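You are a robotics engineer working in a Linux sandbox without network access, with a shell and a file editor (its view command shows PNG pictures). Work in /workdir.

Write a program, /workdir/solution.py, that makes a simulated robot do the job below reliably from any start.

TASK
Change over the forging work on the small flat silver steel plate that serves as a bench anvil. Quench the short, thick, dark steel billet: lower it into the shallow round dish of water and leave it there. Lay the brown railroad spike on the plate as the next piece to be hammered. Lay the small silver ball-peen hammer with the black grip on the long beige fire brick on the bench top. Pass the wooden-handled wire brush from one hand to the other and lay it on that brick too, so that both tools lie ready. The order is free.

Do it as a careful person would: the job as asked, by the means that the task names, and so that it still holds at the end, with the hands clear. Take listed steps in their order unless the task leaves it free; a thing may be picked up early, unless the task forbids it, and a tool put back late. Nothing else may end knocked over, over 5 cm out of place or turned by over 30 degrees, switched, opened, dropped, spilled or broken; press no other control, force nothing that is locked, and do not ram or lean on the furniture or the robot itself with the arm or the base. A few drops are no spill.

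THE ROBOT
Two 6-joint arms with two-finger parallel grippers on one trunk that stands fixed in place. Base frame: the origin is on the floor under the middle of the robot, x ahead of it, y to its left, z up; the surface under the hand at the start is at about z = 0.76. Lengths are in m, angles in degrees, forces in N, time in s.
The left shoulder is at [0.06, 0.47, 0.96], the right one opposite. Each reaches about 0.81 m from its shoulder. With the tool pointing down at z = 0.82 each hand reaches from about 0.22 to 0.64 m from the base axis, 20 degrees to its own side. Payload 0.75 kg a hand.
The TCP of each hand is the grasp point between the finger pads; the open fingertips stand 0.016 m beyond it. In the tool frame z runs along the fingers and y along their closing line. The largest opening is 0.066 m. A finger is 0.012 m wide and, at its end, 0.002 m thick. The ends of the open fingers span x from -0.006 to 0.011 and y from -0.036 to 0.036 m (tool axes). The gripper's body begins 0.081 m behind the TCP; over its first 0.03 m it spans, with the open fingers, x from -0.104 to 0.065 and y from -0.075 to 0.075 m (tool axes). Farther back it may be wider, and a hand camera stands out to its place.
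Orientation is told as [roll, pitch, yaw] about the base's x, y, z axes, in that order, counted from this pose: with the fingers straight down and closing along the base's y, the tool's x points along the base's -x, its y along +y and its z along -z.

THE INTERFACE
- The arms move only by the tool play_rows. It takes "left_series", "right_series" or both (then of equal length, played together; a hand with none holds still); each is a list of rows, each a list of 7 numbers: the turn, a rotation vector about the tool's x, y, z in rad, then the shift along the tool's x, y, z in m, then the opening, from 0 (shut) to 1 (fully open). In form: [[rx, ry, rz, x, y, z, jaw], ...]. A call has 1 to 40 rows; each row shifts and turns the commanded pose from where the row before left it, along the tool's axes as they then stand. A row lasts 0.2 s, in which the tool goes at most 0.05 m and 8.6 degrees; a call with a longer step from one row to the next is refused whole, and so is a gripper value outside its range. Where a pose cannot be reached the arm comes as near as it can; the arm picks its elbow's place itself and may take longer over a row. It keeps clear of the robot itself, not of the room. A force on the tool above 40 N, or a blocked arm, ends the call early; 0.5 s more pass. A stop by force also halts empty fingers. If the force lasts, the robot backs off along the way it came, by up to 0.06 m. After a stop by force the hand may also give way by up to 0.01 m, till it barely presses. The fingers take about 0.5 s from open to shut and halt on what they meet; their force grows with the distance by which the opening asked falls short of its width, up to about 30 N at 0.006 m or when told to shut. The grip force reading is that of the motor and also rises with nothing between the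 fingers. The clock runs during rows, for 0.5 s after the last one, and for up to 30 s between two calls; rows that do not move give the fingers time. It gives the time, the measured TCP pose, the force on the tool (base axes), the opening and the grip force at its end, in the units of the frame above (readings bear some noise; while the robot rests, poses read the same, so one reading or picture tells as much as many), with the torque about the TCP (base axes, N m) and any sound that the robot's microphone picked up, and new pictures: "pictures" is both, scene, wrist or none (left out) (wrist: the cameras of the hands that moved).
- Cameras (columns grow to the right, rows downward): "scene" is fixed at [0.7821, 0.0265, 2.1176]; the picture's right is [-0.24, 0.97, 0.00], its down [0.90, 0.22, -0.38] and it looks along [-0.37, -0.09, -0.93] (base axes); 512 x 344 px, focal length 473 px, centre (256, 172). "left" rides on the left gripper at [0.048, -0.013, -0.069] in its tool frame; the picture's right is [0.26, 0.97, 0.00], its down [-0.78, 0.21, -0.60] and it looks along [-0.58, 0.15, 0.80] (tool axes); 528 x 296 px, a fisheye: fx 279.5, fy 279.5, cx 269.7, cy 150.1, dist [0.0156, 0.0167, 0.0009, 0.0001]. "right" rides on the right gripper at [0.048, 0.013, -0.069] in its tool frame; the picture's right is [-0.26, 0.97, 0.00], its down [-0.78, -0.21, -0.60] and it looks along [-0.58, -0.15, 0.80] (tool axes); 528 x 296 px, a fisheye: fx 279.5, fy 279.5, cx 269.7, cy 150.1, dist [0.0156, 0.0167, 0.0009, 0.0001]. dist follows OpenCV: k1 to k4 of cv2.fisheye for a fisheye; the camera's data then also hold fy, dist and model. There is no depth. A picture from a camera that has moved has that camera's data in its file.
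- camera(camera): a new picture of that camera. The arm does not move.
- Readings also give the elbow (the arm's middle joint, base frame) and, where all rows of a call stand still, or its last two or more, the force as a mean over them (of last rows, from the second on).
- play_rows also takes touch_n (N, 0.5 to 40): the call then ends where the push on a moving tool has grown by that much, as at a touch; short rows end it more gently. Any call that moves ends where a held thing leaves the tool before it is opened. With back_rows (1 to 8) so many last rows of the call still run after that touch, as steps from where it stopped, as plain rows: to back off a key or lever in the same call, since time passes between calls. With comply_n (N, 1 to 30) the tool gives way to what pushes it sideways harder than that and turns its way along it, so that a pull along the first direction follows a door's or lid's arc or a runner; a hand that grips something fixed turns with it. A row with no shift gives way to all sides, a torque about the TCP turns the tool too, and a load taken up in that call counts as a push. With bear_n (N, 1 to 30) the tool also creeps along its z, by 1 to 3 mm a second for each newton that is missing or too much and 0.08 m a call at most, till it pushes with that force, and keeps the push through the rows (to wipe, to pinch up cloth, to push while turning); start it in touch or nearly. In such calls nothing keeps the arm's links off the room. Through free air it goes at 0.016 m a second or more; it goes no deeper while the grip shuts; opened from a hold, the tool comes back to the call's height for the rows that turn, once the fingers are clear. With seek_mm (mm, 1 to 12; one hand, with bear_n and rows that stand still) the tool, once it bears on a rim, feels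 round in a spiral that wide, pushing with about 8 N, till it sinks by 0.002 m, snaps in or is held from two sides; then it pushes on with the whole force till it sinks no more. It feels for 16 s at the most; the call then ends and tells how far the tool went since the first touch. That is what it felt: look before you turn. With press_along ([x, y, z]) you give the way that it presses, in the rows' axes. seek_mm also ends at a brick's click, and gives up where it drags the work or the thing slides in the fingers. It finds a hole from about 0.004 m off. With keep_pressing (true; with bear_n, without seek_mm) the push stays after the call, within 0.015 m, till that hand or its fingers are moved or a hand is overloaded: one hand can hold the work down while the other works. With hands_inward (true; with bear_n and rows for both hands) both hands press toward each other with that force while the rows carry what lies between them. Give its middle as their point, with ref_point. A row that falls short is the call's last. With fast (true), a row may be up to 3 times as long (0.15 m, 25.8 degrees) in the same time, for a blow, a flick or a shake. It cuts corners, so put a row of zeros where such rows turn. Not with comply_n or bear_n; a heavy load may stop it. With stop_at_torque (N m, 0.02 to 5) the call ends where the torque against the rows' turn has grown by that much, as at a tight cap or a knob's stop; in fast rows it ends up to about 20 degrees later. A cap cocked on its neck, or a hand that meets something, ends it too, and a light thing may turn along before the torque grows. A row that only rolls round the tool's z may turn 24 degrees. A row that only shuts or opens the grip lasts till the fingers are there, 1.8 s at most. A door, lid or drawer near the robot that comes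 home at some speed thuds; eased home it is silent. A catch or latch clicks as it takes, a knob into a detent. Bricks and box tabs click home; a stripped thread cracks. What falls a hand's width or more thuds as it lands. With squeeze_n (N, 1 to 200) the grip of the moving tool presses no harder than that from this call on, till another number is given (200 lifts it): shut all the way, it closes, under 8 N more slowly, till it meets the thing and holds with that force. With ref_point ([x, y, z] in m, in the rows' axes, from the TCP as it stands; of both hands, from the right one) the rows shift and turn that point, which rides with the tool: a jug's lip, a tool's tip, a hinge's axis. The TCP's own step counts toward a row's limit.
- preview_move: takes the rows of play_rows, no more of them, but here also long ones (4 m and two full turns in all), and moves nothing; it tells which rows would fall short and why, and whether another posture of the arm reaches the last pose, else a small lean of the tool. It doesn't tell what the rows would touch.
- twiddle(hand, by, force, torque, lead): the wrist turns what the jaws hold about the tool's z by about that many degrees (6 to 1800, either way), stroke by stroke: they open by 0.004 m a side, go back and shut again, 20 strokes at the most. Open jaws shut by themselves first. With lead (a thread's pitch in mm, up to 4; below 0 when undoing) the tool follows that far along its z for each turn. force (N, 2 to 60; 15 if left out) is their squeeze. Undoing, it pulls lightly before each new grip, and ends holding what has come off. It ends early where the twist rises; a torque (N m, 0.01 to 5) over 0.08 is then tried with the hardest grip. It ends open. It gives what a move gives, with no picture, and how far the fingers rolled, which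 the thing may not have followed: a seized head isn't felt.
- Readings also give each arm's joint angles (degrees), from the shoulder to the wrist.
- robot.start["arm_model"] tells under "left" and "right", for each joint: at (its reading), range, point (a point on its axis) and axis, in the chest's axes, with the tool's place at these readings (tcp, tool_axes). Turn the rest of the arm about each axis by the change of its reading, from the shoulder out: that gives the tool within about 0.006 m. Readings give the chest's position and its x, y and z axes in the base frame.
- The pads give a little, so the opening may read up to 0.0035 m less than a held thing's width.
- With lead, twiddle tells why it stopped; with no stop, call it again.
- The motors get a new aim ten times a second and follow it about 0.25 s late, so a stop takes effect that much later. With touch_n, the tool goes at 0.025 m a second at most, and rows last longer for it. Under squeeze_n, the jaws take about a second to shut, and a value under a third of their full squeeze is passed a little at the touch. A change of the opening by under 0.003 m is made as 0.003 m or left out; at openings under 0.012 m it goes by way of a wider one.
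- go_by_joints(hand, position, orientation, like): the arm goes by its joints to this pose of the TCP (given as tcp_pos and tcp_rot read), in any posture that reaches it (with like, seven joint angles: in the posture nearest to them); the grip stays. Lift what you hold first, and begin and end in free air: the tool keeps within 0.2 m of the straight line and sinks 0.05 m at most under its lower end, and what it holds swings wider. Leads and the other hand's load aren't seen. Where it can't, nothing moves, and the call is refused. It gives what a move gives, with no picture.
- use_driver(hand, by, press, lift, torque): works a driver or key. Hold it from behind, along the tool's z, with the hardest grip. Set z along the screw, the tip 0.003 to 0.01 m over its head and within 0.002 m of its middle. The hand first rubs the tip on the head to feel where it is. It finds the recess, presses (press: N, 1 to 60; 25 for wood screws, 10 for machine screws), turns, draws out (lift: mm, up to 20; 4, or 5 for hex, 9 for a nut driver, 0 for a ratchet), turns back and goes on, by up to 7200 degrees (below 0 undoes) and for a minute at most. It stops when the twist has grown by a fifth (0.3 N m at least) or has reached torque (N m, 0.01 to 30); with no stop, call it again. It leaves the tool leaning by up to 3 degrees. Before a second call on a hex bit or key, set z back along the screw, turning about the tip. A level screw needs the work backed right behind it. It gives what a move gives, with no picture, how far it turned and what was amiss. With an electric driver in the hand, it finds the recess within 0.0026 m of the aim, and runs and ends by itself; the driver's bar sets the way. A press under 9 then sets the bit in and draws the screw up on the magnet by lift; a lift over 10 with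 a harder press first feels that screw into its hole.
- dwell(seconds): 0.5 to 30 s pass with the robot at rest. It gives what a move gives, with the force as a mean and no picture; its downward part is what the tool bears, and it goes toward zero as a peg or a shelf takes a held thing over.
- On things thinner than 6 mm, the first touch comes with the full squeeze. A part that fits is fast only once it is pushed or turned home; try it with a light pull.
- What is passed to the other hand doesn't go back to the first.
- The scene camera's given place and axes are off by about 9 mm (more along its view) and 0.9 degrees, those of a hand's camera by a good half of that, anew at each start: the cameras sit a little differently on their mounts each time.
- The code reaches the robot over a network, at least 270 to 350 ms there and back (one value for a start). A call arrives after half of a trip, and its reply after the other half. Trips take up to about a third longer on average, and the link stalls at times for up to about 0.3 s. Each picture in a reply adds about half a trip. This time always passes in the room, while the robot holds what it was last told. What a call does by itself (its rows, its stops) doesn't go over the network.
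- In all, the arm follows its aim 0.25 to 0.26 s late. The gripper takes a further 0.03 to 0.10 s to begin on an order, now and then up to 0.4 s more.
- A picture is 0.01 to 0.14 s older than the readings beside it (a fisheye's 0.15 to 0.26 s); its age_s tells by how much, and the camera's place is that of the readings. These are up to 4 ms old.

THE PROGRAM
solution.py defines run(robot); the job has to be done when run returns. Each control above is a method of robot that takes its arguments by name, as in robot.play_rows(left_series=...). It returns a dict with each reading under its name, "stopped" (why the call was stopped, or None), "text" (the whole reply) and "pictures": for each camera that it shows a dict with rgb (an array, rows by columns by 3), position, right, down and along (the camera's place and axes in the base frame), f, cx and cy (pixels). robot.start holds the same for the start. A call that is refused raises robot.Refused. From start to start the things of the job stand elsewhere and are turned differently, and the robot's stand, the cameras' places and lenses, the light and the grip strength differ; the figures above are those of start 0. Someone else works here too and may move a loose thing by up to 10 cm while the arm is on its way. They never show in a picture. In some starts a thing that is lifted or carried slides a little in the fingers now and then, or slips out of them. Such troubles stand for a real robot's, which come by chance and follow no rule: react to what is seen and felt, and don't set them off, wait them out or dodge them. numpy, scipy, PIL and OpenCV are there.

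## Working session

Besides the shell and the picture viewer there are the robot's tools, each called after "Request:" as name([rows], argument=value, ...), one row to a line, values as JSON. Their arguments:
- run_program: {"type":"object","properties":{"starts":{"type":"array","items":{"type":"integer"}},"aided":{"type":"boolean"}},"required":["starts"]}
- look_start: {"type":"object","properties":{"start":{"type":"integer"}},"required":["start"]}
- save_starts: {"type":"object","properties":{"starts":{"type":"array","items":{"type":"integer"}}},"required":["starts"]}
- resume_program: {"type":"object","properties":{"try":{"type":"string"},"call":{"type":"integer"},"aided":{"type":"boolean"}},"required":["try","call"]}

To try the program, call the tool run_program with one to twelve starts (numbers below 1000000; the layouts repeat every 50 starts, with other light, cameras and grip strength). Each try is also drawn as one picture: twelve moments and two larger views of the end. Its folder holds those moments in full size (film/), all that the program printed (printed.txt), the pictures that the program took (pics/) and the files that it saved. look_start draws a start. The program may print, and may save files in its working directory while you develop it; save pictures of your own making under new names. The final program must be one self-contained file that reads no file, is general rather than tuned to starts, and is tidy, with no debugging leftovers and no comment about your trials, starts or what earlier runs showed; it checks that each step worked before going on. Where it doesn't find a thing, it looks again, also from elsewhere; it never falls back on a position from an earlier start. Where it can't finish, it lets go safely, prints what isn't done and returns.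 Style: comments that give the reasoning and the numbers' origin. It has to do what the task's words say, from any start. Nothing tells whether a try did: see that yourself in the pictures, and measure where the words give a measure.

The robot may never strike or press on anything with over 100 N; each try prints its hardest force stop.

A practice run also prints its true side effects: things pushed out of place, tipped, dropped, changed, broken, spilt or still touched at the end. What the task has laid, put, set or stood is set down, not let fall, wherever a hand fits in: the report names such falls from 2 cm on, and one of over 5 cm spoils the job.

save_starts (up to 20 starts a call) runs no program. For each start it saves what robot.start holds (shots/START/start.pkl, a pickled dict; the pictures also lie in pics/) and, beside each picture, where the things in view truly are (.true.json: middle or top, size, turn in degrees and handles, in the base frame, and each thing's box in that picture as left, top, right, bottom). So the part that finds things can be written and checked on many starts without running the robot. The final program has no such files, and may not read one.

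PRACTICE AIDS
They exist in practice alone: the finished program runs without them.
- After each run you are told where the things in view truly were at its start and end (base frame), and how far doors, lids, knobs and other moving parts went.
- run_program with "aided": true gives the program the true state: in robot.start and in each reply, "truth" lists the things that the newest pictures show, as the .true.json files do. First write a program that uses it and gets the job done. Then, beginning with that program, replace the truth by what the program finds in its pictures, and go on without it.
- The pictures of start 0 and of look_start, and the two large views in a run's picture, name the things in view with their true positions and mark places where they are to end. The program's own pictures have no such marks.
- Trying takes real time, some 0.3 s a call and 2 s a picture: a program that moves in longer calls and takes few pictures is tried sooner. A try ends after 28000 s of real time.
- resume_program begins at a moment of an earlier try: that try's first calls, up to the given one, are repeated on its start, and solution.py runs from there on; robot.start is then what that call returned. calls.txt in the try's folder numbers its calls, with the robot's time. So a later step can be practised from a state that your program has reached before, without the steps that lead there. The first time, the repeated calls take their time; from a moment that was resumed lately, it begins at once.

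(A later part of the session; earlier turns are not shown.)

View /workdir/runs/028_start203/film.png

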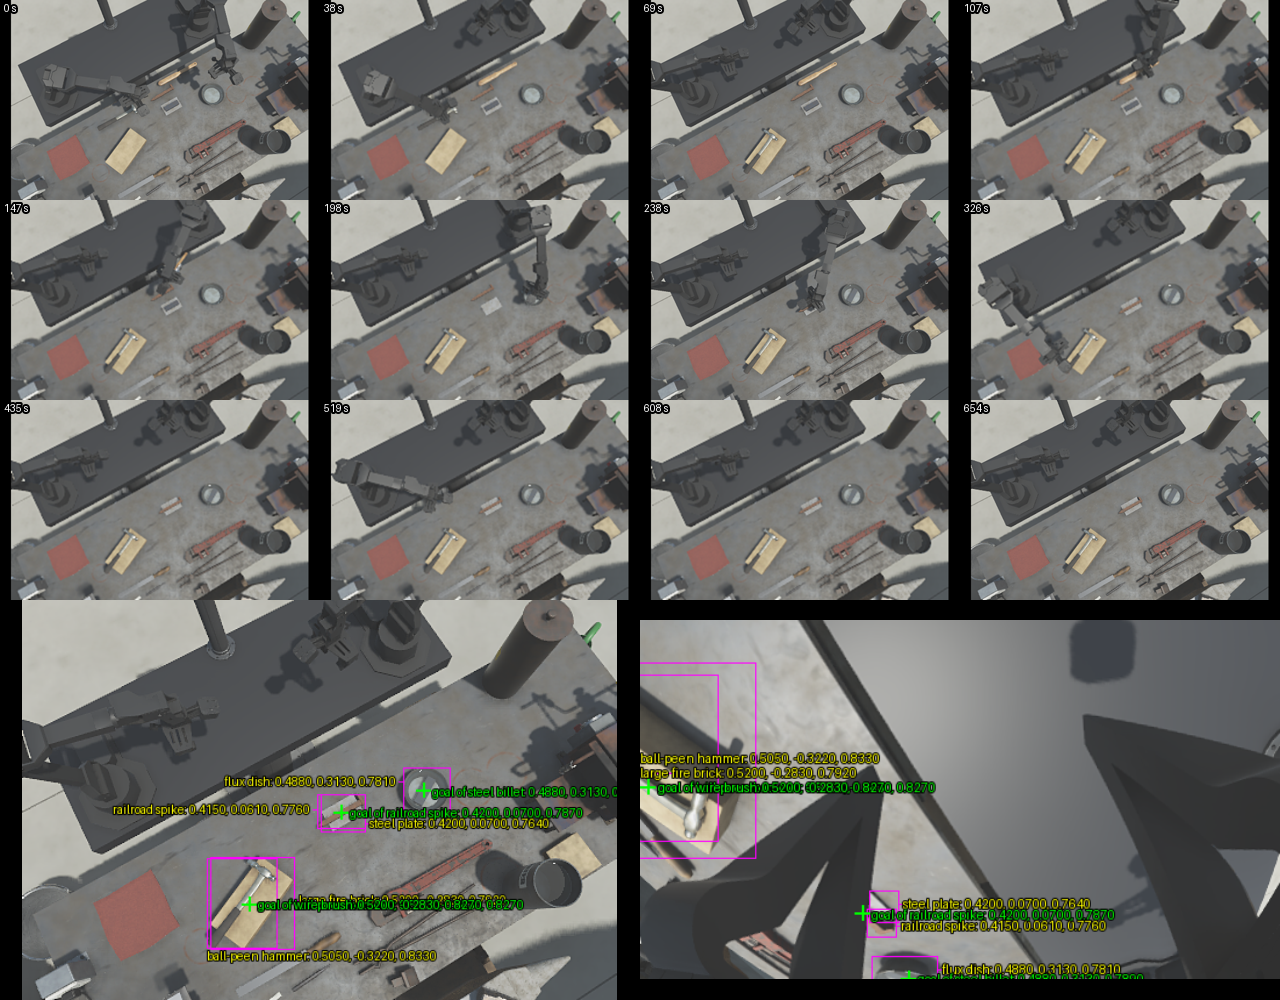

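```bash
cd /workdir/runs/028_start203; cat printed.txt; cut -c1-170 calls.txt | sed -n 1,240p | awk 'NR>95 || NR<3' | head -150; ls pics | wc -l
```

```text
Trouble: the brush has slipped out of the left hand.
Trouble: the brush has slipped out of the left hand.
Trouble: the brush isn't to be seen.
Trouble: the brush isn't to be seen.
Trouble: the brush isn't to be seen.
Trouble: the brush isn't to be seen.
Trouble: the brush isn't to be seen.
Not done: the brush isn't seen to lie on the brick.
1 4.1 s play_rows
2 7.8 s play_rows
96 208.5 s play_rows
97 208.9 s camera
98 221.1 s play_rows
99 221.4 s camera
100 223.6 s play_rows
101 225.2 s play_rows
102 226.9 s play_rows
103 227.2 s camera
104 229.4 s play_rows
105 231.0 s play_rows
106 233.1 s play_rows
107 234.7 s play_rows
108 237.0 s play_rows
109 237.3 s camera
110 237.8 s camera
111 239.7 s play_rows
112 241.3 s play_rows
113 242.8 s play_rows
114 245.1 s play_rows
115 246.8 s play_rows
116 248.5 s play_rows
117 250.2 s play_rows
118 252.4 s play_rows
119 254.1 s play_rows
120 255.7 s play_rows
121 260.0 s play_rows
122 260.4 s camera
123 270.5 s play_rows
124 270.8 s camera
125 276.8 s play_rows
126 277.1 s camera
127 282.4 s play_rows
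128 285.1 s play_rows
129 285.4 s camera
130 291.8 s play_rows
131 295.7 s play_rows
132 296.1 s camera
133 302.3 s play_rows
134 302.6 s camera
135 309.2 s play_rows
136 313.4 s play_rows
137 313.8 s camera
138 320.1 s play_rows
139 320.4 s camera
140 326.3 s play_rows
141 326.6 s camera
142 335.4 s play_rows
143 335.7 s camera
144 346.4 s play_rows
145 346.8 s camera
146 353.0 s play_rows
147 353.3 s camera
148 358.6 s play_rows
149 361.4 s play_rows
150 361.8 s camera
151 368.2 s play_rows
152 372.1 s play_rows
153 372.5 s camera
154 378.9 s play_rows
155 379.2 s camera
156 385.8 s play_rows
157 390.1 s play_rows
158 390.5 s camera
159 396.2 s play_rows
160 396.6 s camera
161 402.3 s play_rows
162 402.7 s camera
163 411.3 s play_rows
164 411.7 s camera
165 422.8 s play_rows
166 423.1 s camera
167 429.4 s play_rows
168 429.7 s camera
169 435.3 s play_rows
170 438.1 s play_rows
171 438.4 s camera
172 445.8 s play_rows
173 449.7 s play_rows
174 450.1 s camera
175 456.6 s play_rows
176 456.9 s camera
177 463.6 s play_rows
178 468.0 s play_rows
179 468.3 s camera
180 474.3 s play_rows
181 474.7 s camera
182 480.9 s play_rows
183 481.3 s camera
184 490.3 s play_rows
185 490.7 s camera
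186 502.6 s play_rows
187 503.0 s camera
188 509.9 s play_rows
189 510.3 s camera
190 516.0 s play_rows
191 518.7 s play_rows
192 519.0 s camera
193 526.2 s play_rows
194 530.1 s play_rows
195 530.5 s camera
196 537.2 s play_rows
197 537.6 s camera
198 544.5 s play_rows
199 548.8 s play_rows
200 549.1 s camera
201 555.9 s play_rows
202 556.2 s camera
203 562.5 s play_rows
204 562.9 s camera
205 571.9 s play_rows
206 572.2 s camera
207 584.9 s play_rows
208 585.2 s camera
209 592.2 s play_rows
210 592.6 s camera
211 598.3 s play_rows
212 601.0 s play_rows
213 601.3 s camera
214 608.3 s play_rows
215 612.3 s play_rows
216 612.7 s camera
217 619.6 s play_rows
218 620.1 s camera
219 626.8 s play_rows
220 631.2 s play_rows
221 631.5 s camera
222 637.6 s play_rows
223 638.0 s camera
224 644.0 s play_rows
225 644.3 s camera
226 653.3 s play_rows
227 653.6 s camera
156
```

```bash
cd /workdir && sed -n 420,1000p solution.py
```

```text
        view = copy(self)
        view.clear = self.clear.copy()
        view.hide_balls(np.c_[points, np.full(len(points), 3 * MM)])
        return view

    def shows(self, points):
        return sample(self.clear, self.project(points, self.position, self.axes)) > 0.99

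    def balance_colours(self):
        """Count colours from that of the bench, which fills most of the working area."""
        grid = np.stack(np.meshgrid(np.arange(0.25, 0.66, 0.01), np.arange(-0.45, 0.45, 0.01), BENCH_Z), -1)
        grid = grid.reshape(-1, 3)
        pixels = self.project(grid[self.shows(grid)], self.position, self.axes)
        self.colours -= np.median(sample(self.colours, pixels) if len(pixels) > 50 else self.colours[::9, 9], axis=0)

    def likeness(self, pixels, colour):
        """From 0 to 1: how much pixels look like a colour, or speckled. Lightness counts little, for the shadows."""
        misfit = (((sample(self.colours, pixels) - colour) / np.float32([0.4, 0.12, 0.06])) ** 2).sum(-1)
        return np.where(np.isnan(misfit), 1 - 1 / (1 + sample(self.specks, pixels) ** 4), 1 / (1 + misfit ** 2))


def sweep(views, shape, frame, low, high, swing=np.pi):
    """The best place of a shape on the xy plane of a frame: between two corners, turned by `swing` at most.

    The pictures are redrawn as a map of the plane of each outline, where the outline has its true
    size wherever it lies; all places and turns are then tried. An edge counts as far as the colour
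    4 mm inside it is right; round bristles, only the specks there count. Gives the share of the
    outline that was found, and the pose.
    """
    cell, bins = 2 * MM, 32
    pad = int(shape.radius / cell) + 2
    rows, cols = (round((b - a) / cell) + 1 for a, b in zip(low, high))
    x, y = np.meshgrid(*(a + cell * np.arange(-pad, n + pad) for a, n in zip(low, (rows, cols))), indexing="ij")
    directions = np.arange(bins) * 2 * np.pi / bins
    normals = np.stack([np.cos(directions), np.sin(directions)], -1).astype(np.float32)
    maps = []
    for o in shape.outlines:
        plane = to_base(frame, np.dstack([x, y, np.full_like(x, o.points[0, 2])]))
        total, seen_by = np.zeros((bins, *x.shape), np.float32), 0
        for view in views:
            pixels = view.project(plane, view.position, view.axes)
            slope = slopes(sample(cv2.GaussianBlur(view.channels[o.channel], (0, 0), 0.6), pixels), 0.8)
            like = cv2.blur(view.likeness(pixels, o.colour), (2, 2))
            clear = cv2.erode(sample(view.clear, pixels), np.ones((3, 3)))
            for layer, normal in zip(total, normals):
                votes = edge_votes(slope, normal[::-1], o.sign)
                inside = np.roll(like, np.round(2 * normal).astype(int), (0, 1))
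                layer += clear * (2 * inside - 1 if np.isnan(o.colour[0]) else np.minimum(votes, votes * inside))
            seen_by = seen_by + clear
        maps.append(total / np.maximum(seen_by, 1))
    best, pose, swing = -np.inf, None, min(swing, shape.period / 2)
    for yaw in np.arange(-swing, swing + 1e-6, 2.5 * DEG):
        total, rot = np.zeros((rows, cols), np.float32), turn(UP * yaw)[:2]
        for o, votes in zip(shape.outlines, maps):
            cells = np.round(o.points @ rot.T / cell).astype(int) + pad
            facing = np.round((np.arctan2(o.normals[:, 1], o.normals[:, 0]) + yaw) * bins / 2 / np.pi)
            for (i, j), k in zip(cells, facing.astype(int) % bins):
                total += votes[k, i:i + rows, j:j + cols]
        i, j = np.unravel_index(total.argmax(), total.shape)
        if total[i, j] > best:
            best, pose = total[i, j], pose_at(low[0] + i * cell, low[1] + j * cell, 0, yaw)
    return best / len(shape.points), compose(frame, pose)


class EdgeFit:
    """Fits a model's edges to a picture.

    `edges(ys)` gives the pixels and outward normals of the model's edge points for a stack of
    parameter vectors; the parameters have mean 0 and the covariance `prior` before the fit.
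    """

    def __init__(self, view, edges, channel, sign, prior):
        self.view, self.edges, self.channel, self.sign, self.prior = view, edges, channel, sign, prior
        self.y = np.zeros(len(prior))
        self.information = np.zeros_like(prior)

    def slopes(self, blur):
        return [slopes(image, blur) for image in self.view.channels]

    def read(self, fields, pixels):
        return np.where((self.channel == LIGHT)[:, None], sample(fields[LIGHT], pixels), sample(fields[WARM], pixels))

    def search(self):
        """Random search over the prior, from a blurred picture to a sharp one."""
        random = np.random.default_rng(0)
        root = np.linalg.cholesky(self.prior)

        def draw(count):
            return random.normal(size=(count, len(root))) @ root.T

        reach = np.median(np.linalg.norm(self.edges(draw(40))[0] - self.edges(self.y[None])[0], axis=-1))
        ys = draw(int(np.clip(100 * reach, 300, 3000))) * 1.2
        for blur in (4, 3, 2.2, 1.6, 1.2, 1):
            if blur > max(reach / 2, 1.2):
                continue
            fields, score = self.slopes(blur), []
            for part in np.array_split(ys, len(ys) // 300 + 1):
                pixels, normals = self.edges(part)
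                votes = edge_votes(self.read(fields, pixels), normals, self.sign)
                score.append(((votes - 0.1) * sample(self.view.clear, pixels)).sum(1))
            # Among equally good fits the one nearer the prior's middle wins.
            score = np.concatenate(score) - 0.3 * (np.linalg.solve(root, ys.T) ** 2).sum(0)
            best = ys[np.argsort(-score)[:20]]
            ys = np.vstack([best, np.repeat(best, 20, axis=0) + draw(400) * min(0.5, 1.3 * blur / reach)])
        self.y = best[0]

    def refine(self, use=True):
        """Gauss-Newton on the distances to the nearest edges; notes which points found one."""
        fields, steps = self.slopes(0.8), np.sqrt(np.diag(self.prior)) * 0.01
        prior_information = np.linalg.inv(self.prior)
        for window in (3.5, 3, 2.5, 2, 2):
            pixels, normals = self.edges(np.vstack([self.y, self.y + np.diag(steps)]))
            jacobian = ((pixels[1:] - pixels[0]) * normals[0]).sum(-1).T / steps
            offsets = np.arange(-window, window + 0.1, 0.25)
            line = pixels[0] + offsets[:, None, None] * normals[0]
            slope = self.read(fields, line)
            rise = -(slope * normals[0]).sum(-1)
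            strength = np.where(self.sign, rise, np.abs(rise))
            peak = np.zeros(strength.shape, bool)
            peak[1:-1] = (strength[1:-1] > strength[:-2]) & (strength[1:-1] >= strength[2:])
            votes = np.maximum(edge_votes(slope, normals[0], self.sign), 0) * peak
            nearest = (votes / (1 + (offsets[:, None] / window) ** 2)).argmax(0)
            miss = offsets[nearest]
            self.visible = sample(self.view.clear, line).min(0) > 0.99
            self.votes = votes[nearest, np.arange(len(miss))] * self.visible / (1 + (miss / 1.5) ** 4)
            # Neighbouring points err alike, so each counts as if it were good to 1.2 px only.
            weight = self.votes * use / 1.2 ** 2
            self.information = jacobian.T @ (jacobian * weight[:, None])
            self.y = self.y + np.linalg.solve(self.information + prior_information,
                                              jacobian.T @ (weight * miss) - prior_information @ self.y)


# Corners of the open finger on the tool's +y side as the hand camera sees it (tool axes, mm):
# far end of the outer edge, the two corners of the tip, far end of the inner edge.
FINGER = np.array([(18.3, 54.5, -30), (8.8, 34.5, 16), (-1, 33, 16), (-18.4, 38, -30)]) * MM
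MOUNT_SPREAD = np.array([0.4 * DEG] * 3 + [4 * MM, 4 * MM, 5 * MM])  # "a good half" of 9 mm and 0.9 degrees


def finger_edges():
    shares = (np.linspace(0.15, 0.97, 24), np.linspace(0.2, 0.8, 8), np.linspace(0.03, 1.2, 24))
    points = np.vstack([a + np.outer(t, b - a) for a, b, t in zip(FINGER, FINGER[1:], shares)])
    tangents = np.vstack([[(b - a) / np.linalg.norm(b - a)] * len(t) for a, b, t in zip(FINGER, FINGER[1:], shares)])
    return np.vstack([points, points * [1, -1, 1]]), np.vstack([tangents, tangents * [-1, 1, -1]])


class Map:
    """Where the things are, and how far the arms and cameras are from what they report.

    The arms' readings are off by several degrees, which offsets at the six joints explain well.
    One Kalman filter holds those offsets, the cameras' mounts and the things' poses,
    so every picture of known things also sharpens the hand-eye calibration.
    """

    def __init__(self, start):
        self.chains = {hand: Chain(start, hand) for hand in HANDS}
        self.slots, spreads = {}, []
        blocks = {"scene": [0.8 * DEG] * 3 + [10 * MM, 10 * MM, 16 * MM]}
        for hand in HANDS:
            blocks[hand, "joints"] = np.array([1.5, 1.2, 1.2, 3, 3, 3.5]) * DEG
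            blocks[hand, "shift"] = [8 * MM] * 3
            blocks[hand, "mount"] = MOUNT_SPREAD
        blocks.update({name: [1.0] * 6 for name in SHAPES})
        for key, spread in blocks.items():
            self.slots[key] = slice(len(spreads), len(spreads) + len(spread))
            spreads += list(spread)
        self.x, self.cov = np.zeros(len(spreads)), np.diag(np.square(spreads))
        self.shapes = {}   # how each thing lies, for those whose place is known
        self.mounts = {}   # nominal pose of each hand camera in its tool frame
        for hand in HANDS:
            view, (tcp, tool) = View(start["pictures"][hand]), read_pose(start, hand)
            self.mounts[hand] = (view.position - tcp) @ tool, tool.T @ view.axes
            # The joint offsets turn the tool by degrees but move its TCP by millimetres only.
            q = self.chains[hand].read(start)
            slope = self.jacobian(lambda x: self.tool_pose(hand, q, x)[0])
            self.absorb(slope, np.eye(3) * (3 * MM) ** 2, np.zeros(3), np.zeros((3, 3)))

    def __getitem__(self, key):
        return self.x[self.slots[key]].copy()

    def jacobian(self, function):
        middle = function(self.x)
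        return np.array([(function(self.x + step) - middle) / 1e-5 for step in np.eye(len(self.x)) * 1e-5]).T

    def absorb(self, slope, noise, y, after):
        """Take in that y = slope (x - self.x) + noise came out as y, with the covariance `after`."""
        before = slope @ self.cov @ slope.T + noise
        gain = np.linalg.solve(before, slope @ self.cov).T
        self.x = self.x + gain @ y
        self.cov = self.cov - gain @ (before - after) @ gain.T
        self.cov = (self.cov + self.cov.T) / 2

    def tool_pose(self, hand, q, x=None):
        """True TCP and tool axes at the joint readings q."""
        x = self.x if x is None else x
        tcp, tool, _, _ = self.chains[hand].forward(q + x[self.slots[hand, "joints"]])
        return tcp + x[self.slots[hand, "shift"]], tool

    def mount(self, hand, error):
        position, axes = self.mounts[hand]
        return position + error[..., 3:], turn(error[..., :3]) @ axes

    def camera_pose(self, view, x):
        if view.name == "scene":
            error = x[self.slots["scene"]]
            return view.told[0] + error[3:], turn(error[:3]) @ view.told[1]
        tcp, tool = self.tool_pose(view.name, self.chains[view.name].read(view.reply), x)
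        position, axes = self.mount(view.name, x[self.slots[view.name, "mount"]])
        return tcp + tool @ position, tool @ axes

    def fit_mount(self, reply, hand):
        """Find the camera's place on its hand from the dark, fully open fingers in its picture."""
        view, (points, tangents) = View(reply["pictures"][hand]), finger_edges()
        view.channels[LIGHT] *= -1
        slot = self.slots[hand, "mount"]
        fit = EdgeFit(view, lambda ys: view.project_edges(points, tangents, *self.mount(hand, self.x[slot] + ys)),
                      np.full(len(points), LIGHT), np.ones(len(points)), self.cov[slot, slot].copy())
        fit.search()
        fit.refine()
        if fit.votes.sum() > 0.5 * fit.visible.sum():
            after = np.linalg.inv(fit.information / 2 + np.linalg.inv(fit.prior))
            self.absorb(np.eye(len(self.x))[slot], 0, fit.y, after)

    def hand_pose(self, reply, hand):
        tcp, tool = self.tool_pose(hand, self.chains[hand].read(reply))
        return pose_of(tcp, tool * TOOL)

    def arm_balls(self, reply, hand):
        return np.vstack([hand_balls(self.hand_pose(reply, hand), reply[hand + "_grip_width"]),
                          self.chains[hand].link_balls(self.chains[hand].read(reply))])

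    def view(self, reply, name):
        """A picture of a reply, with its camera's calibrated pose and the robot masked out."""
        view = View(reply["pictures"][name])
        view.name, view.reply, view.told = name, reply, (view.position, view.axes)
        view.position, view.axes = self.camera_pose(view, self.x)
        for hand in HANDS:
            if hand == name:
                self.hide_fingers(view, reply[hand + "_grip_width"])
            else:
                view.hide_balls(self.arm_balls(reply, hand))
        return view

    def hide_fingers(self, view, width):
        outer, tip, heel, inner = FINGER - [0, (FULL_OPEN - width) / 2, 0]
        # Once the jaws leave their stop, the fingers' bosses rise over the outer edge, up to the tips' level.
        outer = tip + 1.5 * (outer - tip) if width > 0.06 else tip + [0, 0.3, 0]
        corners = np.array([outer, tip, heel, heel + 1.8 * (inner - heel), (-0.03, 0.2, -0.09), (0.03, 0.2, -0.06)])
        rim = np.vstack([np.linspace(a, b, 12) for a, b in zip(corners, np.roll(corners, -1, axis=0))])
        for side in (1, -1):
            view.hide_polygon(view.project(rim * [1, side, 1], *self.mount(view.name, self[view.name, "mount"])))

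    def put(self, name, shape, pose, spread, view=None):
        """Start a thing's estimate afresh; found in `view`, it shares that camera's error too."""
        slot = self.slots[name]
        self.x[slot], self.shapes[name] = pose, shape
        link = np.eye(len(self.x))
        link[slot] = 0
        if view is not None:
            middle = to_base(pose, UP * shape.top)
            ray = (middle - view.position) @ view.axes

            def foot(x):
                position, axes = self.camera_pose(view, x)
                down = axes @ ray
                hit = position + down * (middle[2] - position[2]) / down[2]
                return pose_at(*hit[:2], yaw=turn_between(view.axes, axes)[2])

            link[slot] = self.jacobian(foot)
        self.cov = link @ self.cov @ link.T
        self.loosen(name, spread)

    def loosen(self, name, spread):
        """Add doubt about a thing's pose; each row of `spread` is one way in which it may be off."""
        self.cov[self.slots[name], self.slots[name]] += spread.T @ spread

    def fit(self, view, names):
        """Fit the named things and the camera to a picture together; nothing is kept yet."""
< truncated lines 278-285 >
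...apaxes(axes_of(pose), 1, 2)
                points.append((shape.points - inset * shape.normals) @ axes + pose[:, None, :3])
                tangents.append(np.cross(UP, shape.normals) @ axes)
            return view.project_edges(np.hstack(points), np.hstack(tangents),
                                      view.position + ys[:, 3:6], turn(ys[:, :3]) @ view.axes)

        def seen(x):
            position, axes = self.camera_pose(view, x)
            return np.concatenate([turn_between(view.axes, axes), position, *(x[self.slots[n]] for n in names)])

        # What the filter's model leaves out: sag and play in the arm, and the outlines' own errors.
        slack = [0.01 * DEG] * 3 + [0.1 * MM] * 3 if view.name == "scene" else [0.25 * DEG] * 3 + [1.2 * MM] * 3
        slack += [0.8 * MM, 0.8 * MM, 0.5 * MM, 0.4 * DEG, 0.2 * DEG, 0.2 * DEG] * len(names)
        slope, noise = self.jacobian(seen), np.diag(np.square(slack))
        fit = EdgeFit(view, edges, channel, sign, slope @ self.cov @ slope.T + noise)
        fit.search()
        fit.refine()
        votes = fit.votes * view.likeness(edges(fit.y[None], 4 * MM)[0][0], np.transpose(colour))
        fit.slope, fit.noise, fit.owner = slope, noise, np.array(names)[owner.astype(int)]
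        fit.support = {n: votes[fit.owner == n].sum() / max(fit.visible[fit.owner == n].sum(), 10) for n in names}
        return fit

    def keep(self, fit, names):
        """Update the filter from a fit, with the edges of the named things only."""
        fit.refine(np.isin(fit.owner, names))
        self.absorb(fit.slope, fit.noise, fit.y, np.linalg.inv(fit.information + np.linalg.inv(fit.prior)))
        fit.view.position, fit.view.axes = self.camera_pose(fit.view, self.x)


# ---------------------------------------------------------------------- arms

# Step lengths per row of 0.2 s: an empty hand, a loaded one, close to things, and about to touch.
BRISK, STEADY, GENTLE, CREEP = 0.035, 0.022, 0.012, 0.006
JAW_ROOM = 9 * MM  # between each open pad and the thing; the hand gets within 3 mm of its aim
# At 0.55 N per mm, a lead within these limits lets a blocked hand press with 25 N at most.
LEAD_LIMITS = (-0.03, -0.03, -0.018, -0.1, -0.1, -0.1), (0.03, 0.03, 0.06, 0.1, 0.1, 0.1)


class Arm:
    """One arm, told where to go in true poses.

    The soft joints come to rest up to 10 mm short, and 25 mm more under the billet. So the command
    is kept ahead of the wanted reading by a `lead`, which `settle` learns from what is missing.
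    """

    def __init__(self, cell, hand):
        self.cell, self.hand, self.chain = cell, hand, cell.map.chains[hand]
        self.command, self.lead = read_pose(cell.reply, hand), np.zeros(6)
        self.goal, self.opening = self.pose(), FULL_OPEN
        self.load = None
        self.engaged = False  # whether the fingers are down among the things
        # Behind the bench and turned inward, the hand leaves the scene camera a clear view.
        side = np.sign(self.chain.shoulder[1])
        self.rest_pose = pose_at(0.09, 0.22 * side, 1.02, -80 * DEG * side)

    def pose(self):
        return self.cell.map.hand_pose(self.cell.reply, self.hand)

    def width(self):
        return self.cell.reply[self.hand + "_grip_width"]

    def load_pose(self, pose=None):
        """Pose of the thing in the hand, with the hand where it is or at `pose`."""
        return compose(self.pose() if pose is None else pose, relative(self.load.grip, pose_at()))

    def solve(self, pose):
        return self.chain.inverse(pose[:3] - self.cell.map[self.hand, "shift"], axes_of(pose) * TOOL)

    def rows_along(self, poses, step):
        """Rows through the poses, within the limits of 0.05 m and 8.6 degrees, and the last command.

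        A change of the lead is spread over rows too: as a jump it would read as a force.
        """
        rows, (tcp, tool) = [], self.command
        for pose in poses:
            q = self.solve(pose)
            if q is None:
                raise Trouble(f"the {self.hand} hand's way is out of reach")
            aim, axes = self.chain.forward(q - self.cell.map[self.hand, "joints"])[:2]
            shift = aim + self.lead[:3] - tcp
            spin = tool.T @ turn_between(tool, turn(self.lead[3:]) @ axes)
            count = int(max(np.linalg.norm(shift) / (1.4 * step), np.linalg.norm(spin) / (8.5 * DEG))) + 1
            for _ in range(count):
                rows.append([*(spin / count).tolist(), *(shift @ tool / count).tolist(), self.opening / FULL_OPEN])
                tool = tool @ turn(spin / count)
            tcp = tcp + shift
        return rows, (tcp, tool)

    def play(self, rows):
        """Play rows; gives why they were stopped, or None. Notices a load that has left the hand."""
        fell_short = False
        for first in range(0, len(rows), 40):
            reply = self.cell.reply = self.cell.robot.play_rows(**{self.hand + "_series": rows[first:first + 40]})
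            fell_short |= "out of reach" in reply["text"]
            if reply["stopped"]:
                break
        tcp, tool = read_pose(reply, self.hand)
        if reply["stopped"]:
            self.command, self.goal = (tcp, tool), self.pose()
        elif fell_short:  # the robot has cut the command back to what it could reach
            self.command = tcp + self.lead[:3], turn(self.lead[3:]) @ tool
        if self.load and self.width() < 0.4 * self.load.shape.width:
            name = self.load.name
            self.cell.lose(name, self.load_pose())
            self.load, self.lead = None, np.zeros(6)
            raise Trouble(f"the {name} has slipped out of the {self.hand} hand")
        return reply["stopped"]

    def wait_rows(self, count):
        return [[0.0] * 6 + [self.opening / FULL_OPEN]] * count

    def move(self, target, step=BRISK):
        """Go to a pose. Far out, friction can read as 40 N and stop the arm; it then goes on from there.

        A creeping hand, or empty fingers down among the things, have met something and don't press on.
        """
        for _ in range(1 if step == CREEP or (self.engaged and not self.load) else 4):
            rows, self.command = self.rows_along(self.chain.path(self.goal, target, step), step)
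            self.goal = target.copy()
            stopped = self.play(rows + self.wait_rows(2))
            if not stopped:
                return
            if "force" not in stopped:
                break
        raise Trouble(f"the {self.hand} hand is held up")

    def settle(self, tolerance):
        """Correct the lead, three times at most, till the hand is within the tolerance of its goal."""
        for _ in range(3):
            pose = self.pose()
            miss = np.r_[(self.goal - pose)[:3], turn_between(axes_of(pose), axes_of(self.goal))]
            if np.linalg.norm(miss * [1, 1, 1, 0.1, 0.1, 0.1]) < tolerance:
                return
            self.lead = np.clip(self.lead + miss, *LEAD_LIMITS)
            self.move(self.goal, GENTLE)

    def land(self, height):
        """Lower the load till it rests, which should be at this TCP height; gives how much higher it was.

        The joints' friction reads like a touch of 15 N, so the force tells only where the arm is stiff.
        Elsewhere the load rests when the hand stops following; each further step presses with 4 N more.
        """
        stalls, slack = 0, 20 * MM  # the first step also has to take up the friction's slack
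        while self.goal[2] > height - 64 * MM and self.pose()[2] > height - 25 * MM:
            before = self.pose()[2]
            self.move(self.goal - pose_at(z=8 * MM + slack), CREEP)
            pressing = self.cell.reply[self.hand + "_wrist_force"][2] > 22
            stalls = stalls + 1 if pressing or (before - self.pose()[2] < 3 * MM and not slack) else 0
            slack = 0
            if stalls > (self.pose()[2] > height + 10 * MM):  # an early stall has to hold twice
                break
        self.lead = np.zeros(6)
        self.move(self.pose(), GENTLE)  # stop pressing, or the fingers would sink as they open
        return self.pose()[2] - height

    def set_jaws(self, opening):
        self.opening = float(min(opening, FULL_OPEN))
        if self.play(self.wait_rows(3)):  # a stop halts the fingers on their way
            self.play(self.wait_rows(3))

    def withdraw(self):
        """Open just enough, and draw the fingers straight up."""
        self.load = None
        self.set_jaws(max(self.opening, self.width() + 2 * JAW_ROOM))
        self.move(self.goal + pose_at(z=0.06), GENTLE)
        self.engaged = False


# What a hand holds; `grip` is the hand's pose as seen from the thing.
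Load = namedtuple("Load", "name shape grip")


# ------------------------------------------------------------------- looking

WORK_AREA = np.array([(0.2, -0.56), (0.74, 0.52)])  # the part of the bench that the arms reach
SHIFT = 0.12                                        # someone may move a thing by 0.1 m
# Doubt about a thing just found, lying level or leaning on another.
LEVEL = np.diag([3 * MM, 3 * MM, 0.3 * MM, 2 * DEG, 0.1 * DEG, 0.1 * DEG])
LEANING = np.diag([5 * MM, 5 * MM, 4 * MM, 2 * DEG, 3 * DEG, 3 * DEG])
# Share of the visible outline that has to be found: midway between what each thing gets in clear
# view (0.4 to 0.85) and what its likeliest double gets (0.1 to 0.3).
CONVINCING = {"brick": 0.36, "dish": 0.36, "plate": 0.42, "billet": 0.36, "spike": 0.27, "hammer": 0.28, "brush": 0.35}


def is_level(pose):
    """Whether a thing lies flat on the bench or on one of the holders."""
    return abs(pose[4]) < 1.5 * DEG and min(abs(pose[2] - BENCH_Z - floor) for floor in FLOORS.values()) < 3 * MM


def square(reach):
    return np.array([(-reach, -reach), (reach, reach)])


class Cell:
    """The robot's latest reply, its arms, and what its cameras tell about the things."""

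    def __init__(self, robot):
        self.robot, self.reply, self.map = robot, robot.start, Map(robot.start)
        self.arms = [Arm(self, hand) for hand in HANDS]
        self.expected = set()  # things that should lie at or near where the map last had them
        self.fallen = set()    # things that may no longer lie in their usual way
        self.unused_cameras = set(HANDS)
        for hand in HANDS:
            self.map.fit_mount(self.reply, hand)

    def other(self, arm):
        return self.arms[arm is self.arms[0]]

    def picture(self, camera):
        self.reply = {**self.reply, **self.robot.camera(camera=camera)}
        # At the start the dark fingers may have been seen against the robot's dark stand.
        if camera in self.unused_cameras:
            self.unused_cameras.remove(camera)
            self.map.fit_mount(self.reply, camera)
        return self.map.view(self.reply, camera)

    def views(self, *cameras):
        """New pictures, with the robot and what it holds masked out."""
        views = [self.picture(camera) for camera in cameras]
        for view in views:
            for arm in self.arms:
                if arm.load:
                    view.hide_balls(arm.load.shape.body(arm.load_pose()))
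            view.balance_colours()
        return views

    def things(self):
        """Shape and pose of each thing that is known, on the bench or in a hand."""
        held = {arm.load.name: (arm.load.shape, arm.load_pose()) for arm in self.arms if arm.load}
        return {**held, **{name: (shape, self.map[name]) for name, shape in self.map.shapes.items()}}

    def note(self, name, shape, pose, view=None):
        self.map.put(name, shape, pose, LEVEL if is_level(pose) else LEANING, view)
        self.expected.add(name)

    def forget(self, name):
        self.map.shapes.pop(name, None)

    def lose(self, name, pose):
        """A thing has slipped out of a hand at this pose; it will be sought round there."""
        self.note(name, SHAPES[name][0], pose)
        self.forget(name)
        self.fallen.add(name)

    def has_stayed(self, name, pose):
        return np.linalg.norm((self.map[name] - pose)[:2]) < 10 * MM

    def depth_in(self, holder, points):
        """How far the outermost of the points is inside the holder's outline."""
        if holder not in self.map.shapes:
            return -np.inf
        return -self.map.shapes[holder].outside(self.map[holder], np.atleast_2d(points)).max()

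    def beneath(self, shape, pose):
        """What a thing at this pose would be resting on."""
        return next((holder for holder in FLOORS if self.depth_in(holder, shape.centre(pose)) > 0), "bench")

    def resting(self, name, shape, pose):
        """A thing's pose once it has sunk onto what is under it.

        It balances on the two supports, one on each side of its centre of mass, that hold that centre highest.
        """
        along = np.arange(shape.points[:, 0].min(), shape.points[:, 0].max(), 3 * MM)
        axis = to_base(pose, np.outer(along, (1, 0, 0)))
        under = [below.surface(self.map[other], axis) for other, below in self.map.shapes.items() if other != name]
        heights = np.max([0 * along, *under], axis=0) - np.interp(along, *shape.belly)
        tail, head = along < shape.balance, along > shape.balance
        rises = (heights[head] - heights[tail, None]) / (along[head] - along[tail, None])
        middles = heights[tail, None] + rises * (shape.balance - along[tail, None])
        rise = np.clip(rises.flat[middles.argmax()], -0.7, 0.7)
        return pose_at(*pose[:2], BENCH_Z + middles.max() - rise * shape.balance, pose[3], np.arcsin(rise))

    @staticmethod
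    def share_shown(views, shape, pose):
        points = to_base(pose, shape.points)
        return np.any([view.shows(points) for view in views], axis=0).mean()

    def convincing(self, name, views, found, shape, pose):
        """A mistake hardly falls just where the thing is expected, so there a thing in shadow passes too."""
        expected = name in self.expected and np.linalg.norm((pose - self.map[name])[:2]) < 15 * MM
        share = self.share_shown(views, shape, pose)
        return found > CONVINCING[name] * (0.55 * max(share, 0.35) if expected else max(share, 0.6))

    def only(self, name, views):
        """The views without the other things' edges, since an edge belongs to one thing only."""
        for other, shape in self.map.shapes.items():
            if other != name:
                views = [view.without(to_base(self.map[other], shape.points)) for view in views]
        return views

    def match(self, name, views, shape, floor, area):
        """Sweep an area at one height; a match that wouldn't rest there is sought again as it would lie."""
        found, pose = sweep(views, shape, pose_at(z=BENCH_Z + floor), *area)
        for _ in range(4):
            rest = self.resting(name, shape, pose) if name in GOALS else pose
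            if abs(rest[2] - pose[2]) < 3 * MM and abs(rest[4] - pose[4]) < 2 * DEG:
                return found, rest
```

```bash
cd /workdir && sed -n 1000,1330p solution.py
```

```text
                return found, rest
            found, pose = sweep(views, shape, rest, *square(0.04))
        return 0, pose

    def search(self, name, views, area):
        """Look for a thing in an area, in all the ways that it may lie, on the bench or on another thing."""
        views, options = self.only(name, views), []
        shapes = SHAPES[name] if name in self.fallen else SHAPES[name][:1]
        for holder, shape in product(FLOORS if name in GOALS else ["bench"], shapes):
            low, high = area
            if holder != "bench":
                if holder not in self.map.shapes:
                    continue
                near = self.map[holder][:2] + square(self.map.shapes[holder].radius + shape.balance)
                low, high = np.maximum(low, near[0]), np.minimum(high, near[1])
            if (high > low).all():
                found, pose = self.match(name, views, shape, FLOORS[holder], (low, high))
                if self.convincing(name, views, found, shape, pose):
                    options.append((found * len(shape.points), shape, pose))
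        if options:
            self.note(name, *max(options, key=lambda option: option[0])[1:], views[0])
        return bool(options)

    def still_there(self, name, views):
        """Whether a thing shows at its known place, and nowhere round it clearly better."""
        shape, known, views = self.map.shapes[name], self.map[name], self.only(name, views)
        found, pose = sweep(views, shape, known, *square(10 * MM), 5 * DEG)
        self.map.loosen(name, np.diag(0.7 * wrap(pose - known)))
        rival = sweep(views, shape, known, *square(SHIFT), 20 * DEG)[0]
        return found > 0.88 * rival and self.convincing(name, views, found, shape, pose)

    def refine(self, views):
        """Sharpen the map and the calibration with all the known things that the pictures show."""
        for view in views:
            names = [name for name, shape in self.map.shapes.items()
                     if self.share_shown([view], shape, self.map[name]) > 0.2]
            if names:
                fit = self.map.fit(view, names)
                self.map.keep(fit, [name for name in names if fit.support[name] > 0.33])

    def take_stock(self, views):
        """Check the places of all things that the pictures show, and look for those that are missing."""
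        for name, shape in list(self.map.shapes.items()):
            if self.share_shown(views, shape, self.map[name]) > 0.4:
                if not is_level(self.map[name]) or not self.still_there(name, views):
                    self.forget(name)
        # Lowest first: a thing that was last known in the air has fallen on top of the others.
        for name in sorted(SHAPES, key=lambda name: self.map[name][2]):
            if name not in self.things():
                self.search(name, views, self.map[name][:2] + square(SHIFT) if name in self.expected else WORK_AREA)
        self.refine(views)


# ------------------------------------------------------------------ planning
#
# Each choice (grip, place, viewpoint) is the cheapest of a list. A cost of 1 is about one mild drawback.

STAND_X, STAND_Z = 0.175, 0.84  # front top edge of the slab that the arms stand on, measured in pictures
CARRY_ROOM = 22 * MM  # under whatever moves over the bench; a moving arm strays by 10 mm
# The grips (x in mm, facing and lean in degrees) for passing the brush. Leaning apart, two hands fit
# within 50 mm of its centre of mass. From 60 mm on it pivots in a weak grip, and so it does on its taper.
PASS_GRIPS = ((15, 0, 35), (15, 180, -26), (15, 180, -12), (85, 180, 46), (85, 180, 30), (85, 0, -26), (85, 0, -14))

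# How an arm takes a thing, with `room` beside each open pad, and where the thing is to go.
Way = namedtuple("Way", "cost arm grip room place")
NO_WAY = Way(60, None, None, None, None)


def cost_of(option):
    return option[0]


def over(value, limit, unit):
    return (max(value - limit, 0) / unit) ** 2


def apart(balls, others):
    return (np.linalg.norm(balls[:, None, :3] - others[:, :3], axis=-1) - balls[:, 3:] - others[:, 3]).min()


def grip_pose(shape, x, facing, lean, rise=0):
    """The hand's pose as seen from a thing. The fingertips' corners are 16 mm past the TCP, 11 mm beside it."""
    height = shape.tips + (rise + 16 * np.cos(lean * DEG) + 11 * abs(np.sin(lean * DEG))) * MM
    return pose_at(x * MM, 0, height, facing * DEG, lean * DEG)


class Planner:
    def __init__(self, cell):
        self.cell, self.map = cell, cell.map

    def obstacles(self, balls, skip=()):
        """For the robot's stand and each known thing: how far the balls' centres are beside it and above it."""
        yield "stand", balls[:, 0] - STAND_X, balls[:, 2] - STAND_Z
        for name, (shape, pose) in self.cell.things().items():
            if name not in skip and np.linalg.norm(balls[:, :2] - pose[:2], axis=1).min() < shape.radius + 0.07:
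                yield name, shape.outside(pose, balls[:, :3]), to_local(pose, balls[:, :3])[:, 2] - shape.top

    def gap(self, balls, skip):
        """Least distance from the balls to the obstacles."""
        gaps = [np.where(balls[:, 3] > 12 * MM, balls[:, 2] - BENCH_Z, np.inf)]  # only fingers belong near the bench
        for name, beside, above in self.obstacles(balls, skip):
            if name == "dish":  # hollow: its wall slopes in by 15 mm on the way down
                beside = np.maximum(beside, -beside - 5 * MM + 0.4 * np.minimum(above, 0))
            within = np.minimum(np.maximum(beside, above), 0)
            gaps.append(np.hypot(np.maximum(beside, 0), np.maximum(above, 0)) + within)
        return (np.array(gaps) - balls[:, 3]).min()

    def crowding(self, balls, skip):
        gap = self.gap(balls, skip)
        return np.inf if gap < -2 * MM else over(-gap, -10 * MM, 5 * MM)

    @staticmethod
    def strain(arm, pose, load=0):
        """Cost of the arm's posture with a load in kg.

        With the elbow bent under 55 degrees, friction can read as 40 N; a straight wrist can't turn every
        way; and from a moment of 12 N m on, the shoulder's motor no longer lifts the arm.
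        """
        q = arm.solve(pose)
        if q is None or min(*(q - arm.chain.low), *(arm.chain.high - q)) < 10 * DEG or q[2] < 33 * DEG:
            return np.inf
        elbow, _, wrist, roll = np.abs(q[2:]) / DEG
        return (over(-elbow, -64, 11) + over(elbow, 145, 12) + over(-wrist, -20, 5) + over(roll, 110, 35)
                + over(arm.chain.moment(q, load), 10.9, 0.2))

    def hand_cost(self, arm, pose, opening, skip=()):
        cost = self.strain(arm, pose)
        if cost < np.inf:
            balls = hand_balls(pose, opening)
            between = apart(balls, self.map.arm_balls(self.cell.reply, self.cell.other(arm).hand))
            # Tall cans stand on the bench beyond the left shoulder.
            sideways = np.where(balls[:, 0] > 0.2, balls[:, 1] + balls[:, 3], 0).max()
            cost += self.crowding(balls, skip) + over(-between, -15 * MM, 8 * MM) + over(sideways, 0.49, 0.04)
        return cost

    def work_cost(self, arm, load, pose, effort, room=JAW_ROOM):
        """Cost of holding a load at a pose and just above it; `effort` is the share of its weight that counts."""
        hand, holder = compose(pose, load.grip), self.cell.beneath(load.shape, pose)
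        cost = self.strain(arm, hand + pose_at(z=0.06), effort * load.shape.mass)
        skip = [load.name] if holder == "dish" else [load.name, holder]
        return cost if cost == np.inf else cost + self.hand_cost(arm, hand, load.shape.width + 2 * room, skip)

    def safe_height(self, arm, target):
        """TCP height at which the hand and its load clear everything on their way to a pose."""
        height, skip, room = 0, [], CARRY_ROOM
        if arm.load:  # held off its centre of mass, it may droop
            skip, room = [arm.load.name], room + abs(arm.load.grip[0] - arm.load.shape.balance) / 4
        for pose in [arm.goal, *arm.chain.path(arm.goal, target, 0.02)]:
            balls = hand_balls(pose, arm.width())
            if arm.load:
                balls = np.vstack([balls, arm.load.shape.footprint(arm.load_pose(pose))])
            lowest = (balls[:, 2] - balls[:, 3]).min() - BENCH_Z
            for _, beside, above in self.obstacles(balls, skip):
                lowest = np.min(above - balls[:, 3], where=beside - balls[:, 3] < 20 * MM, initial=lowest)
            height = max(height, pose[2] - lowest + room)
        return height

    def viewpoint(self, arm, point, yaw, distance):
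        """A hand pose, facing about `yaw`, whose camera sees a point through the gap between the fingers."""
        sight = self.map.mounts[arm.hand][0] * TOOL + distance * np.array([np.sin(28 * DEG), 0, -np.cos(28 * DEG)])
        options = []
        for swing, lean in product((0, 20, -20, 45, -45, 80, -80), (0, -12, 12, 24, 36)):
            pose = pose_at(yaw=yaw + swing * DEG, pitch=lean * DEG)
            pose[:3] = point - to_base(pose, sight)
            options.append((self.hand_cost(arm, pose, FULL_OPEN) + (swing / 25) ** 2 + (lean / 25) ** 2, pose))
        cost, pose = min(options, key=cost_of)
        return pose if cost < 15 else None

    def stand_off(self, arm, point):
        """A pose over the bench at which the arm leaves the scene camera a view round a point."""
        camera, options = np.array(self.cell.robot.start["pictures"]["scene"]["position"]), []
        for x, y in product(np.arange(0.32, 0.55, 0.055), np.arange(-0.4, 0.41, 0.08)):
            pose = np.r_[x, y, arm.goal[2:]]
            pose[3] += arm.chain.bearing(pose) - arm.chain.bearing(arm.goal)
            cost = self.strain(arm, pose, arm.load.shape.mass) + np.linalg.norm((pose - arm.goal)[:2]) / 0.1
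            if cost < np.inf:
                balls = np.vstack([hand_balls(pose, arm.width()), arm.chain.link_balls(arm.solve(pose))])
                rays = balls[:, :3] - camera
                hidden = camera + rays * (point[2] - camera[2]) / rays[:, 2:]
                clear = (np.linalg.norm(hidden - point, axis=1) - balls[:, 3]).min()
                options.append((cost + over(-clear, -0.18, 0.03), pose))
        return min(options, key=cost_of, default=(0, arm.goal))[1]

    @staticmethod
    def grips(shape):
        """(cost, grip) across a thing, cheapest first; best is a deep grip at its centre of mass.

        Where a neighbour leaves the fingers no room, they may go along the thing till it twists the
        pads with 0.05 N m, or up till 7 mm of it are left between them.
        """
        shifts = [shift for shift in (0, -7, 7, -14, 14, -22, 22, 35, 48) if 9.81 * shape.mass * abs(shift) * MM < 0.05]
        rises = [rise for rise in (0, 6, 12) if shape.top - shape.tips - rise * MM > 7 * MM]
        return sorted(((min((shift / 6) ** 2, 8 + abs(shift) / 6) + 1.5 * rise + ((lean - 8) / 30) ** 2,
                        grip_pose(shape, shape.balance / MM + shift, facing, lean, rise))
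                       for shift, rise, facing, lean in product(shifts, rises, (0, 180), (-10, 0, 10, 20, 28, 35))),
                      key=cost_of)

    def goal_places(self, name, shape):
        """(cost, pose) for a thing on its goal. A slight tilt brings a far place within reach."""
        holder = GOALS[name]
        if holder == "dish":
            local = [((pitch / 8) ** 2, pose_at(yaw=yaw * DEG, pitch=pitch * DEG))
                     for yaw, pitch in product(range(0, 360, 15), (0, -10, 10))]
        else:
            # Lengthwise, with the middle between the thing's centre and its centre of mass over the
            # holder's. The hammer keeps to one side with its face outward, which leaves the brush a lane.
            lanes = {"spike": [(0, 0), (3, 10), (3, -10)],
                     "hammer": [(0, 23 * np.sign(shape.points[:, 1].mean())), (9, 0)],
                     "brush": [(0.5, 31), (0.5, -31), (0, 22), (0, -22), (0, 0), (3, 37), (3, -37)]}[name]
            local = []
            for (cost, lane), ends, skew, roll in product(lanes, (0, 180), (0, -7, 7, -14, 14), (0, -6, 6, -12, 12)):
                pose = pose_at(y=lane * MM * np.cos(ends * DEG), yaw=(ends + skew) * DEG, roll=roll * DEG)
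                pose = compose(pose, pose_at(x=-0.55 * shape.balance))
                local.append((cost + (skew / 7) ** 2 + (roll / 6) ** 2, pose))
        places = []
        for cost, pose in local:
            pose = compose(self.map[holder] * [1, 1, 0, 1, 0, 0], pose)
            pose[2] += BENCH_Z + FLOORS[holder] - shape.footprint(pose)[:, 2].min()
            places.append((cost + self.crowding(shape.footprint(pose), (name, holder)), pose))
        return places

    def free_places(self, name, shape, near, arm):
        """(cost, pose) on the bare bench in front of the tools at its back: near a point, in an arm's easy reach."""
        places = []
        for x, y, yaw in product(np.arange(0.28, 0.58, 0.04), np.arange(-0.4, 0.41, 0.04), range(0, 360, 30)):
            pose = pose_at(x, y, BENCH_Z, yaw * DEG)
            feet = shape.footprint(pose)
            inside = (np.abs(feet[:, :2] - (0.44, 0)) < (0.2, 0.44)).all()
            if inside and self.cell.beneath(shape, pose) == "bench" and self.gap(feet, [name]) > 25 * MM:
                distance, reach = np.linalg.norm(pose[:2] - [near[:2], arm.chain.shoulder[:2]], axis=1)
                places.append((distance / 0.1 + over(reach, 0.5, 0.04), pose))
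        return places

    def best_place(self, arm, load, start, places, bound=np.inf):
        """(cost, pose) of the best of the places for a load that is now at `start`; long turns cost."""
        best = (bound, None)
        first = compose(start, load.grip)
        for cost, pose in sorted(places, key=cost_of):
            if cost >= best[0]:
                break
            hand = compose(pose, load.grip)
            swing = wrap(hand[3] - arm.chain.bearing(hand)) - wrap(first[3] - arm.chain.bearing(first))
            cost += (swing / (100 * DEG)) ** 2
            if cost < best[0]:
                cost += self.work_cost(arm, load, pose, 0.7)  # on the way down, friction helps to bear it
            if cost < best[0]:
                best = (cost, pose)
        return best

    def taking(self, arm, load, start, cost=0):
        """The way to take a thing that lies at `start` with a grip; between close neighbours the jaws open less."""
        return min((Way(cost + extra + self.work_cost(arm, load, start, 1, room), arm, load.grip, room, None)
                    for room, extra in ((JAW_ROOM, 0), (5 * MM, 1.5))), key=cost_of)

    def best_pick(self, name, start, arms, places):
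        """The best way to take a thing to one of the places with one hand."""
        shape, best = self.map.shapes[name], NO_WAY
        for (cost, grip), arm in product(self.grips(shape), arms):
            if cost < best.cost:
                load = Load(name, shape, grip)
                pick = self.taking(arm, load, start, cost)
                onward, place = self.best_place(arm, load, start, places, best.cost - pick.cost)
                if place is not None:
                    best = pick._replace(cost=pick.cost + onward, place=place)
        return best

    def passing_places(self, load):
        """(cost, pose) of the brush between the arms, the held end to the left, low over the bench."""
        places, yaw = [], 90 * np.sign(load.grip[0] - load.shape.balance)
        for x, y, skew in product((0.3, 0.33, 0.36, 0.39), (-0.09, -0.03, 0.03), (0, -15, 15)):
            pose = compose(pose_at(x, y, BENCH_Z, (yaw + skew) * DEG), pose_at(x=-load.shape.balance))
            lift = max([0] + [-np.min(above, where=beside < 20 * MM, initial=0)
                              for _, beside, above in self.obstacles(load.shape.footprint(pose), [load.name])])
            pose[2] += lift + 30 * MM
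            places.append((lift / 0.02 + (skew / 15) ** 2 + over(-x, -0.36, 0.04) + ((y + 0.03) / 0.08) ** 2, pose))
        return places

    def best_handover(self, giver, load, start, bound=NO_WAY.cost):
        """Where and how the other hand best takes over a load, so that it can go on to the goal with it."""
        taker, best, opening = self.cell.other(giver), NO_WAY._replace(cost=bound), load.shape.width + 3 * JAW_ROOM
        spots, goals = self.passing_places(load), self.goal_places(load.name, load.shape)
        for grip in (grip_pose(load.shape, *grip) for grip in PASS_GRIPS):
            if apart(hand_balls(load.grip, opening), hand_balls(grip, opening)) > 7 * MM:
                places = [(cost + self.strain(taker, compose(pose, grip)), pose) for cost, pose in spots]
                there, place = self.best_place(giver, load, start, places, best.cost)
                if place is not None:
                    onward, goal = self.best_place(taker, load._replace(grip=grip), place, goals, best.cost - there)
                    if goal is not None:
                        best = Way(there + onward, taker, grip, 1.5 * JAW_ROOM, place)
        return best

    def best_pass(self, name, start, giver):
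        """The best way to take a thing so that it can be passed on."""
        shape, best = self.map.shapes[name], NO_WAY
        for load in (Load(name, shape, grip_pose(shape, *grip)) for grip in PASS_GRIPS):
            pick = self.taking(giver, load, start)
            if pick.cost < best.cost:
                onward = self.best_handover(giver, load, start, best.cost - pick.cost)
                if onward.arm:
                    best = pick._replace(cost=pick.cost + onward.cost, place=onward.place)
        return best


# ----------------------------------------------------------------------- job

DETOUR = 6  # cost of first moving a thing to where it is easier to take
TRIES = 7   # for each thing


class Job:
    def __init__(self, robot):
        self.cell = Cell(robot)
        self.map, self.plan = self.cell.map, Planner(self.cell)
        self.left, self.right = self.cell.arms
        self.calibrated = set()
        self.laid = set()     # things that were set down on their goals and not touched since
        self.relayed = set()  # things that were set down within easier reach and not lost since
        self.passed = False   # whether the brush has gone from the left hand to the right

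    # ---- moving

    def travel(self, arm, target, opening=None, descend=True):
        """Up if need be, across clear of everything while the jaws get ready, and down to a pose."""
        height = self.plan.safe_height(arm, target)
        if height > arm.pose()[2] + 3 * MM:
            arm.move(arm.goal + pose_at(z=max(height - arm.goal[2], 0)), GENTLE if arm.load else STEADY)
            arm.settle(8 * MM)
        arm.opening = opening or arm.opening
        arm.move(target + pose_at(z=max(height - target[2], 0)), STEADY if arm.load else BRISK)
        if descend and height > target[2]:
            arm.move(target, GENTLE)
```

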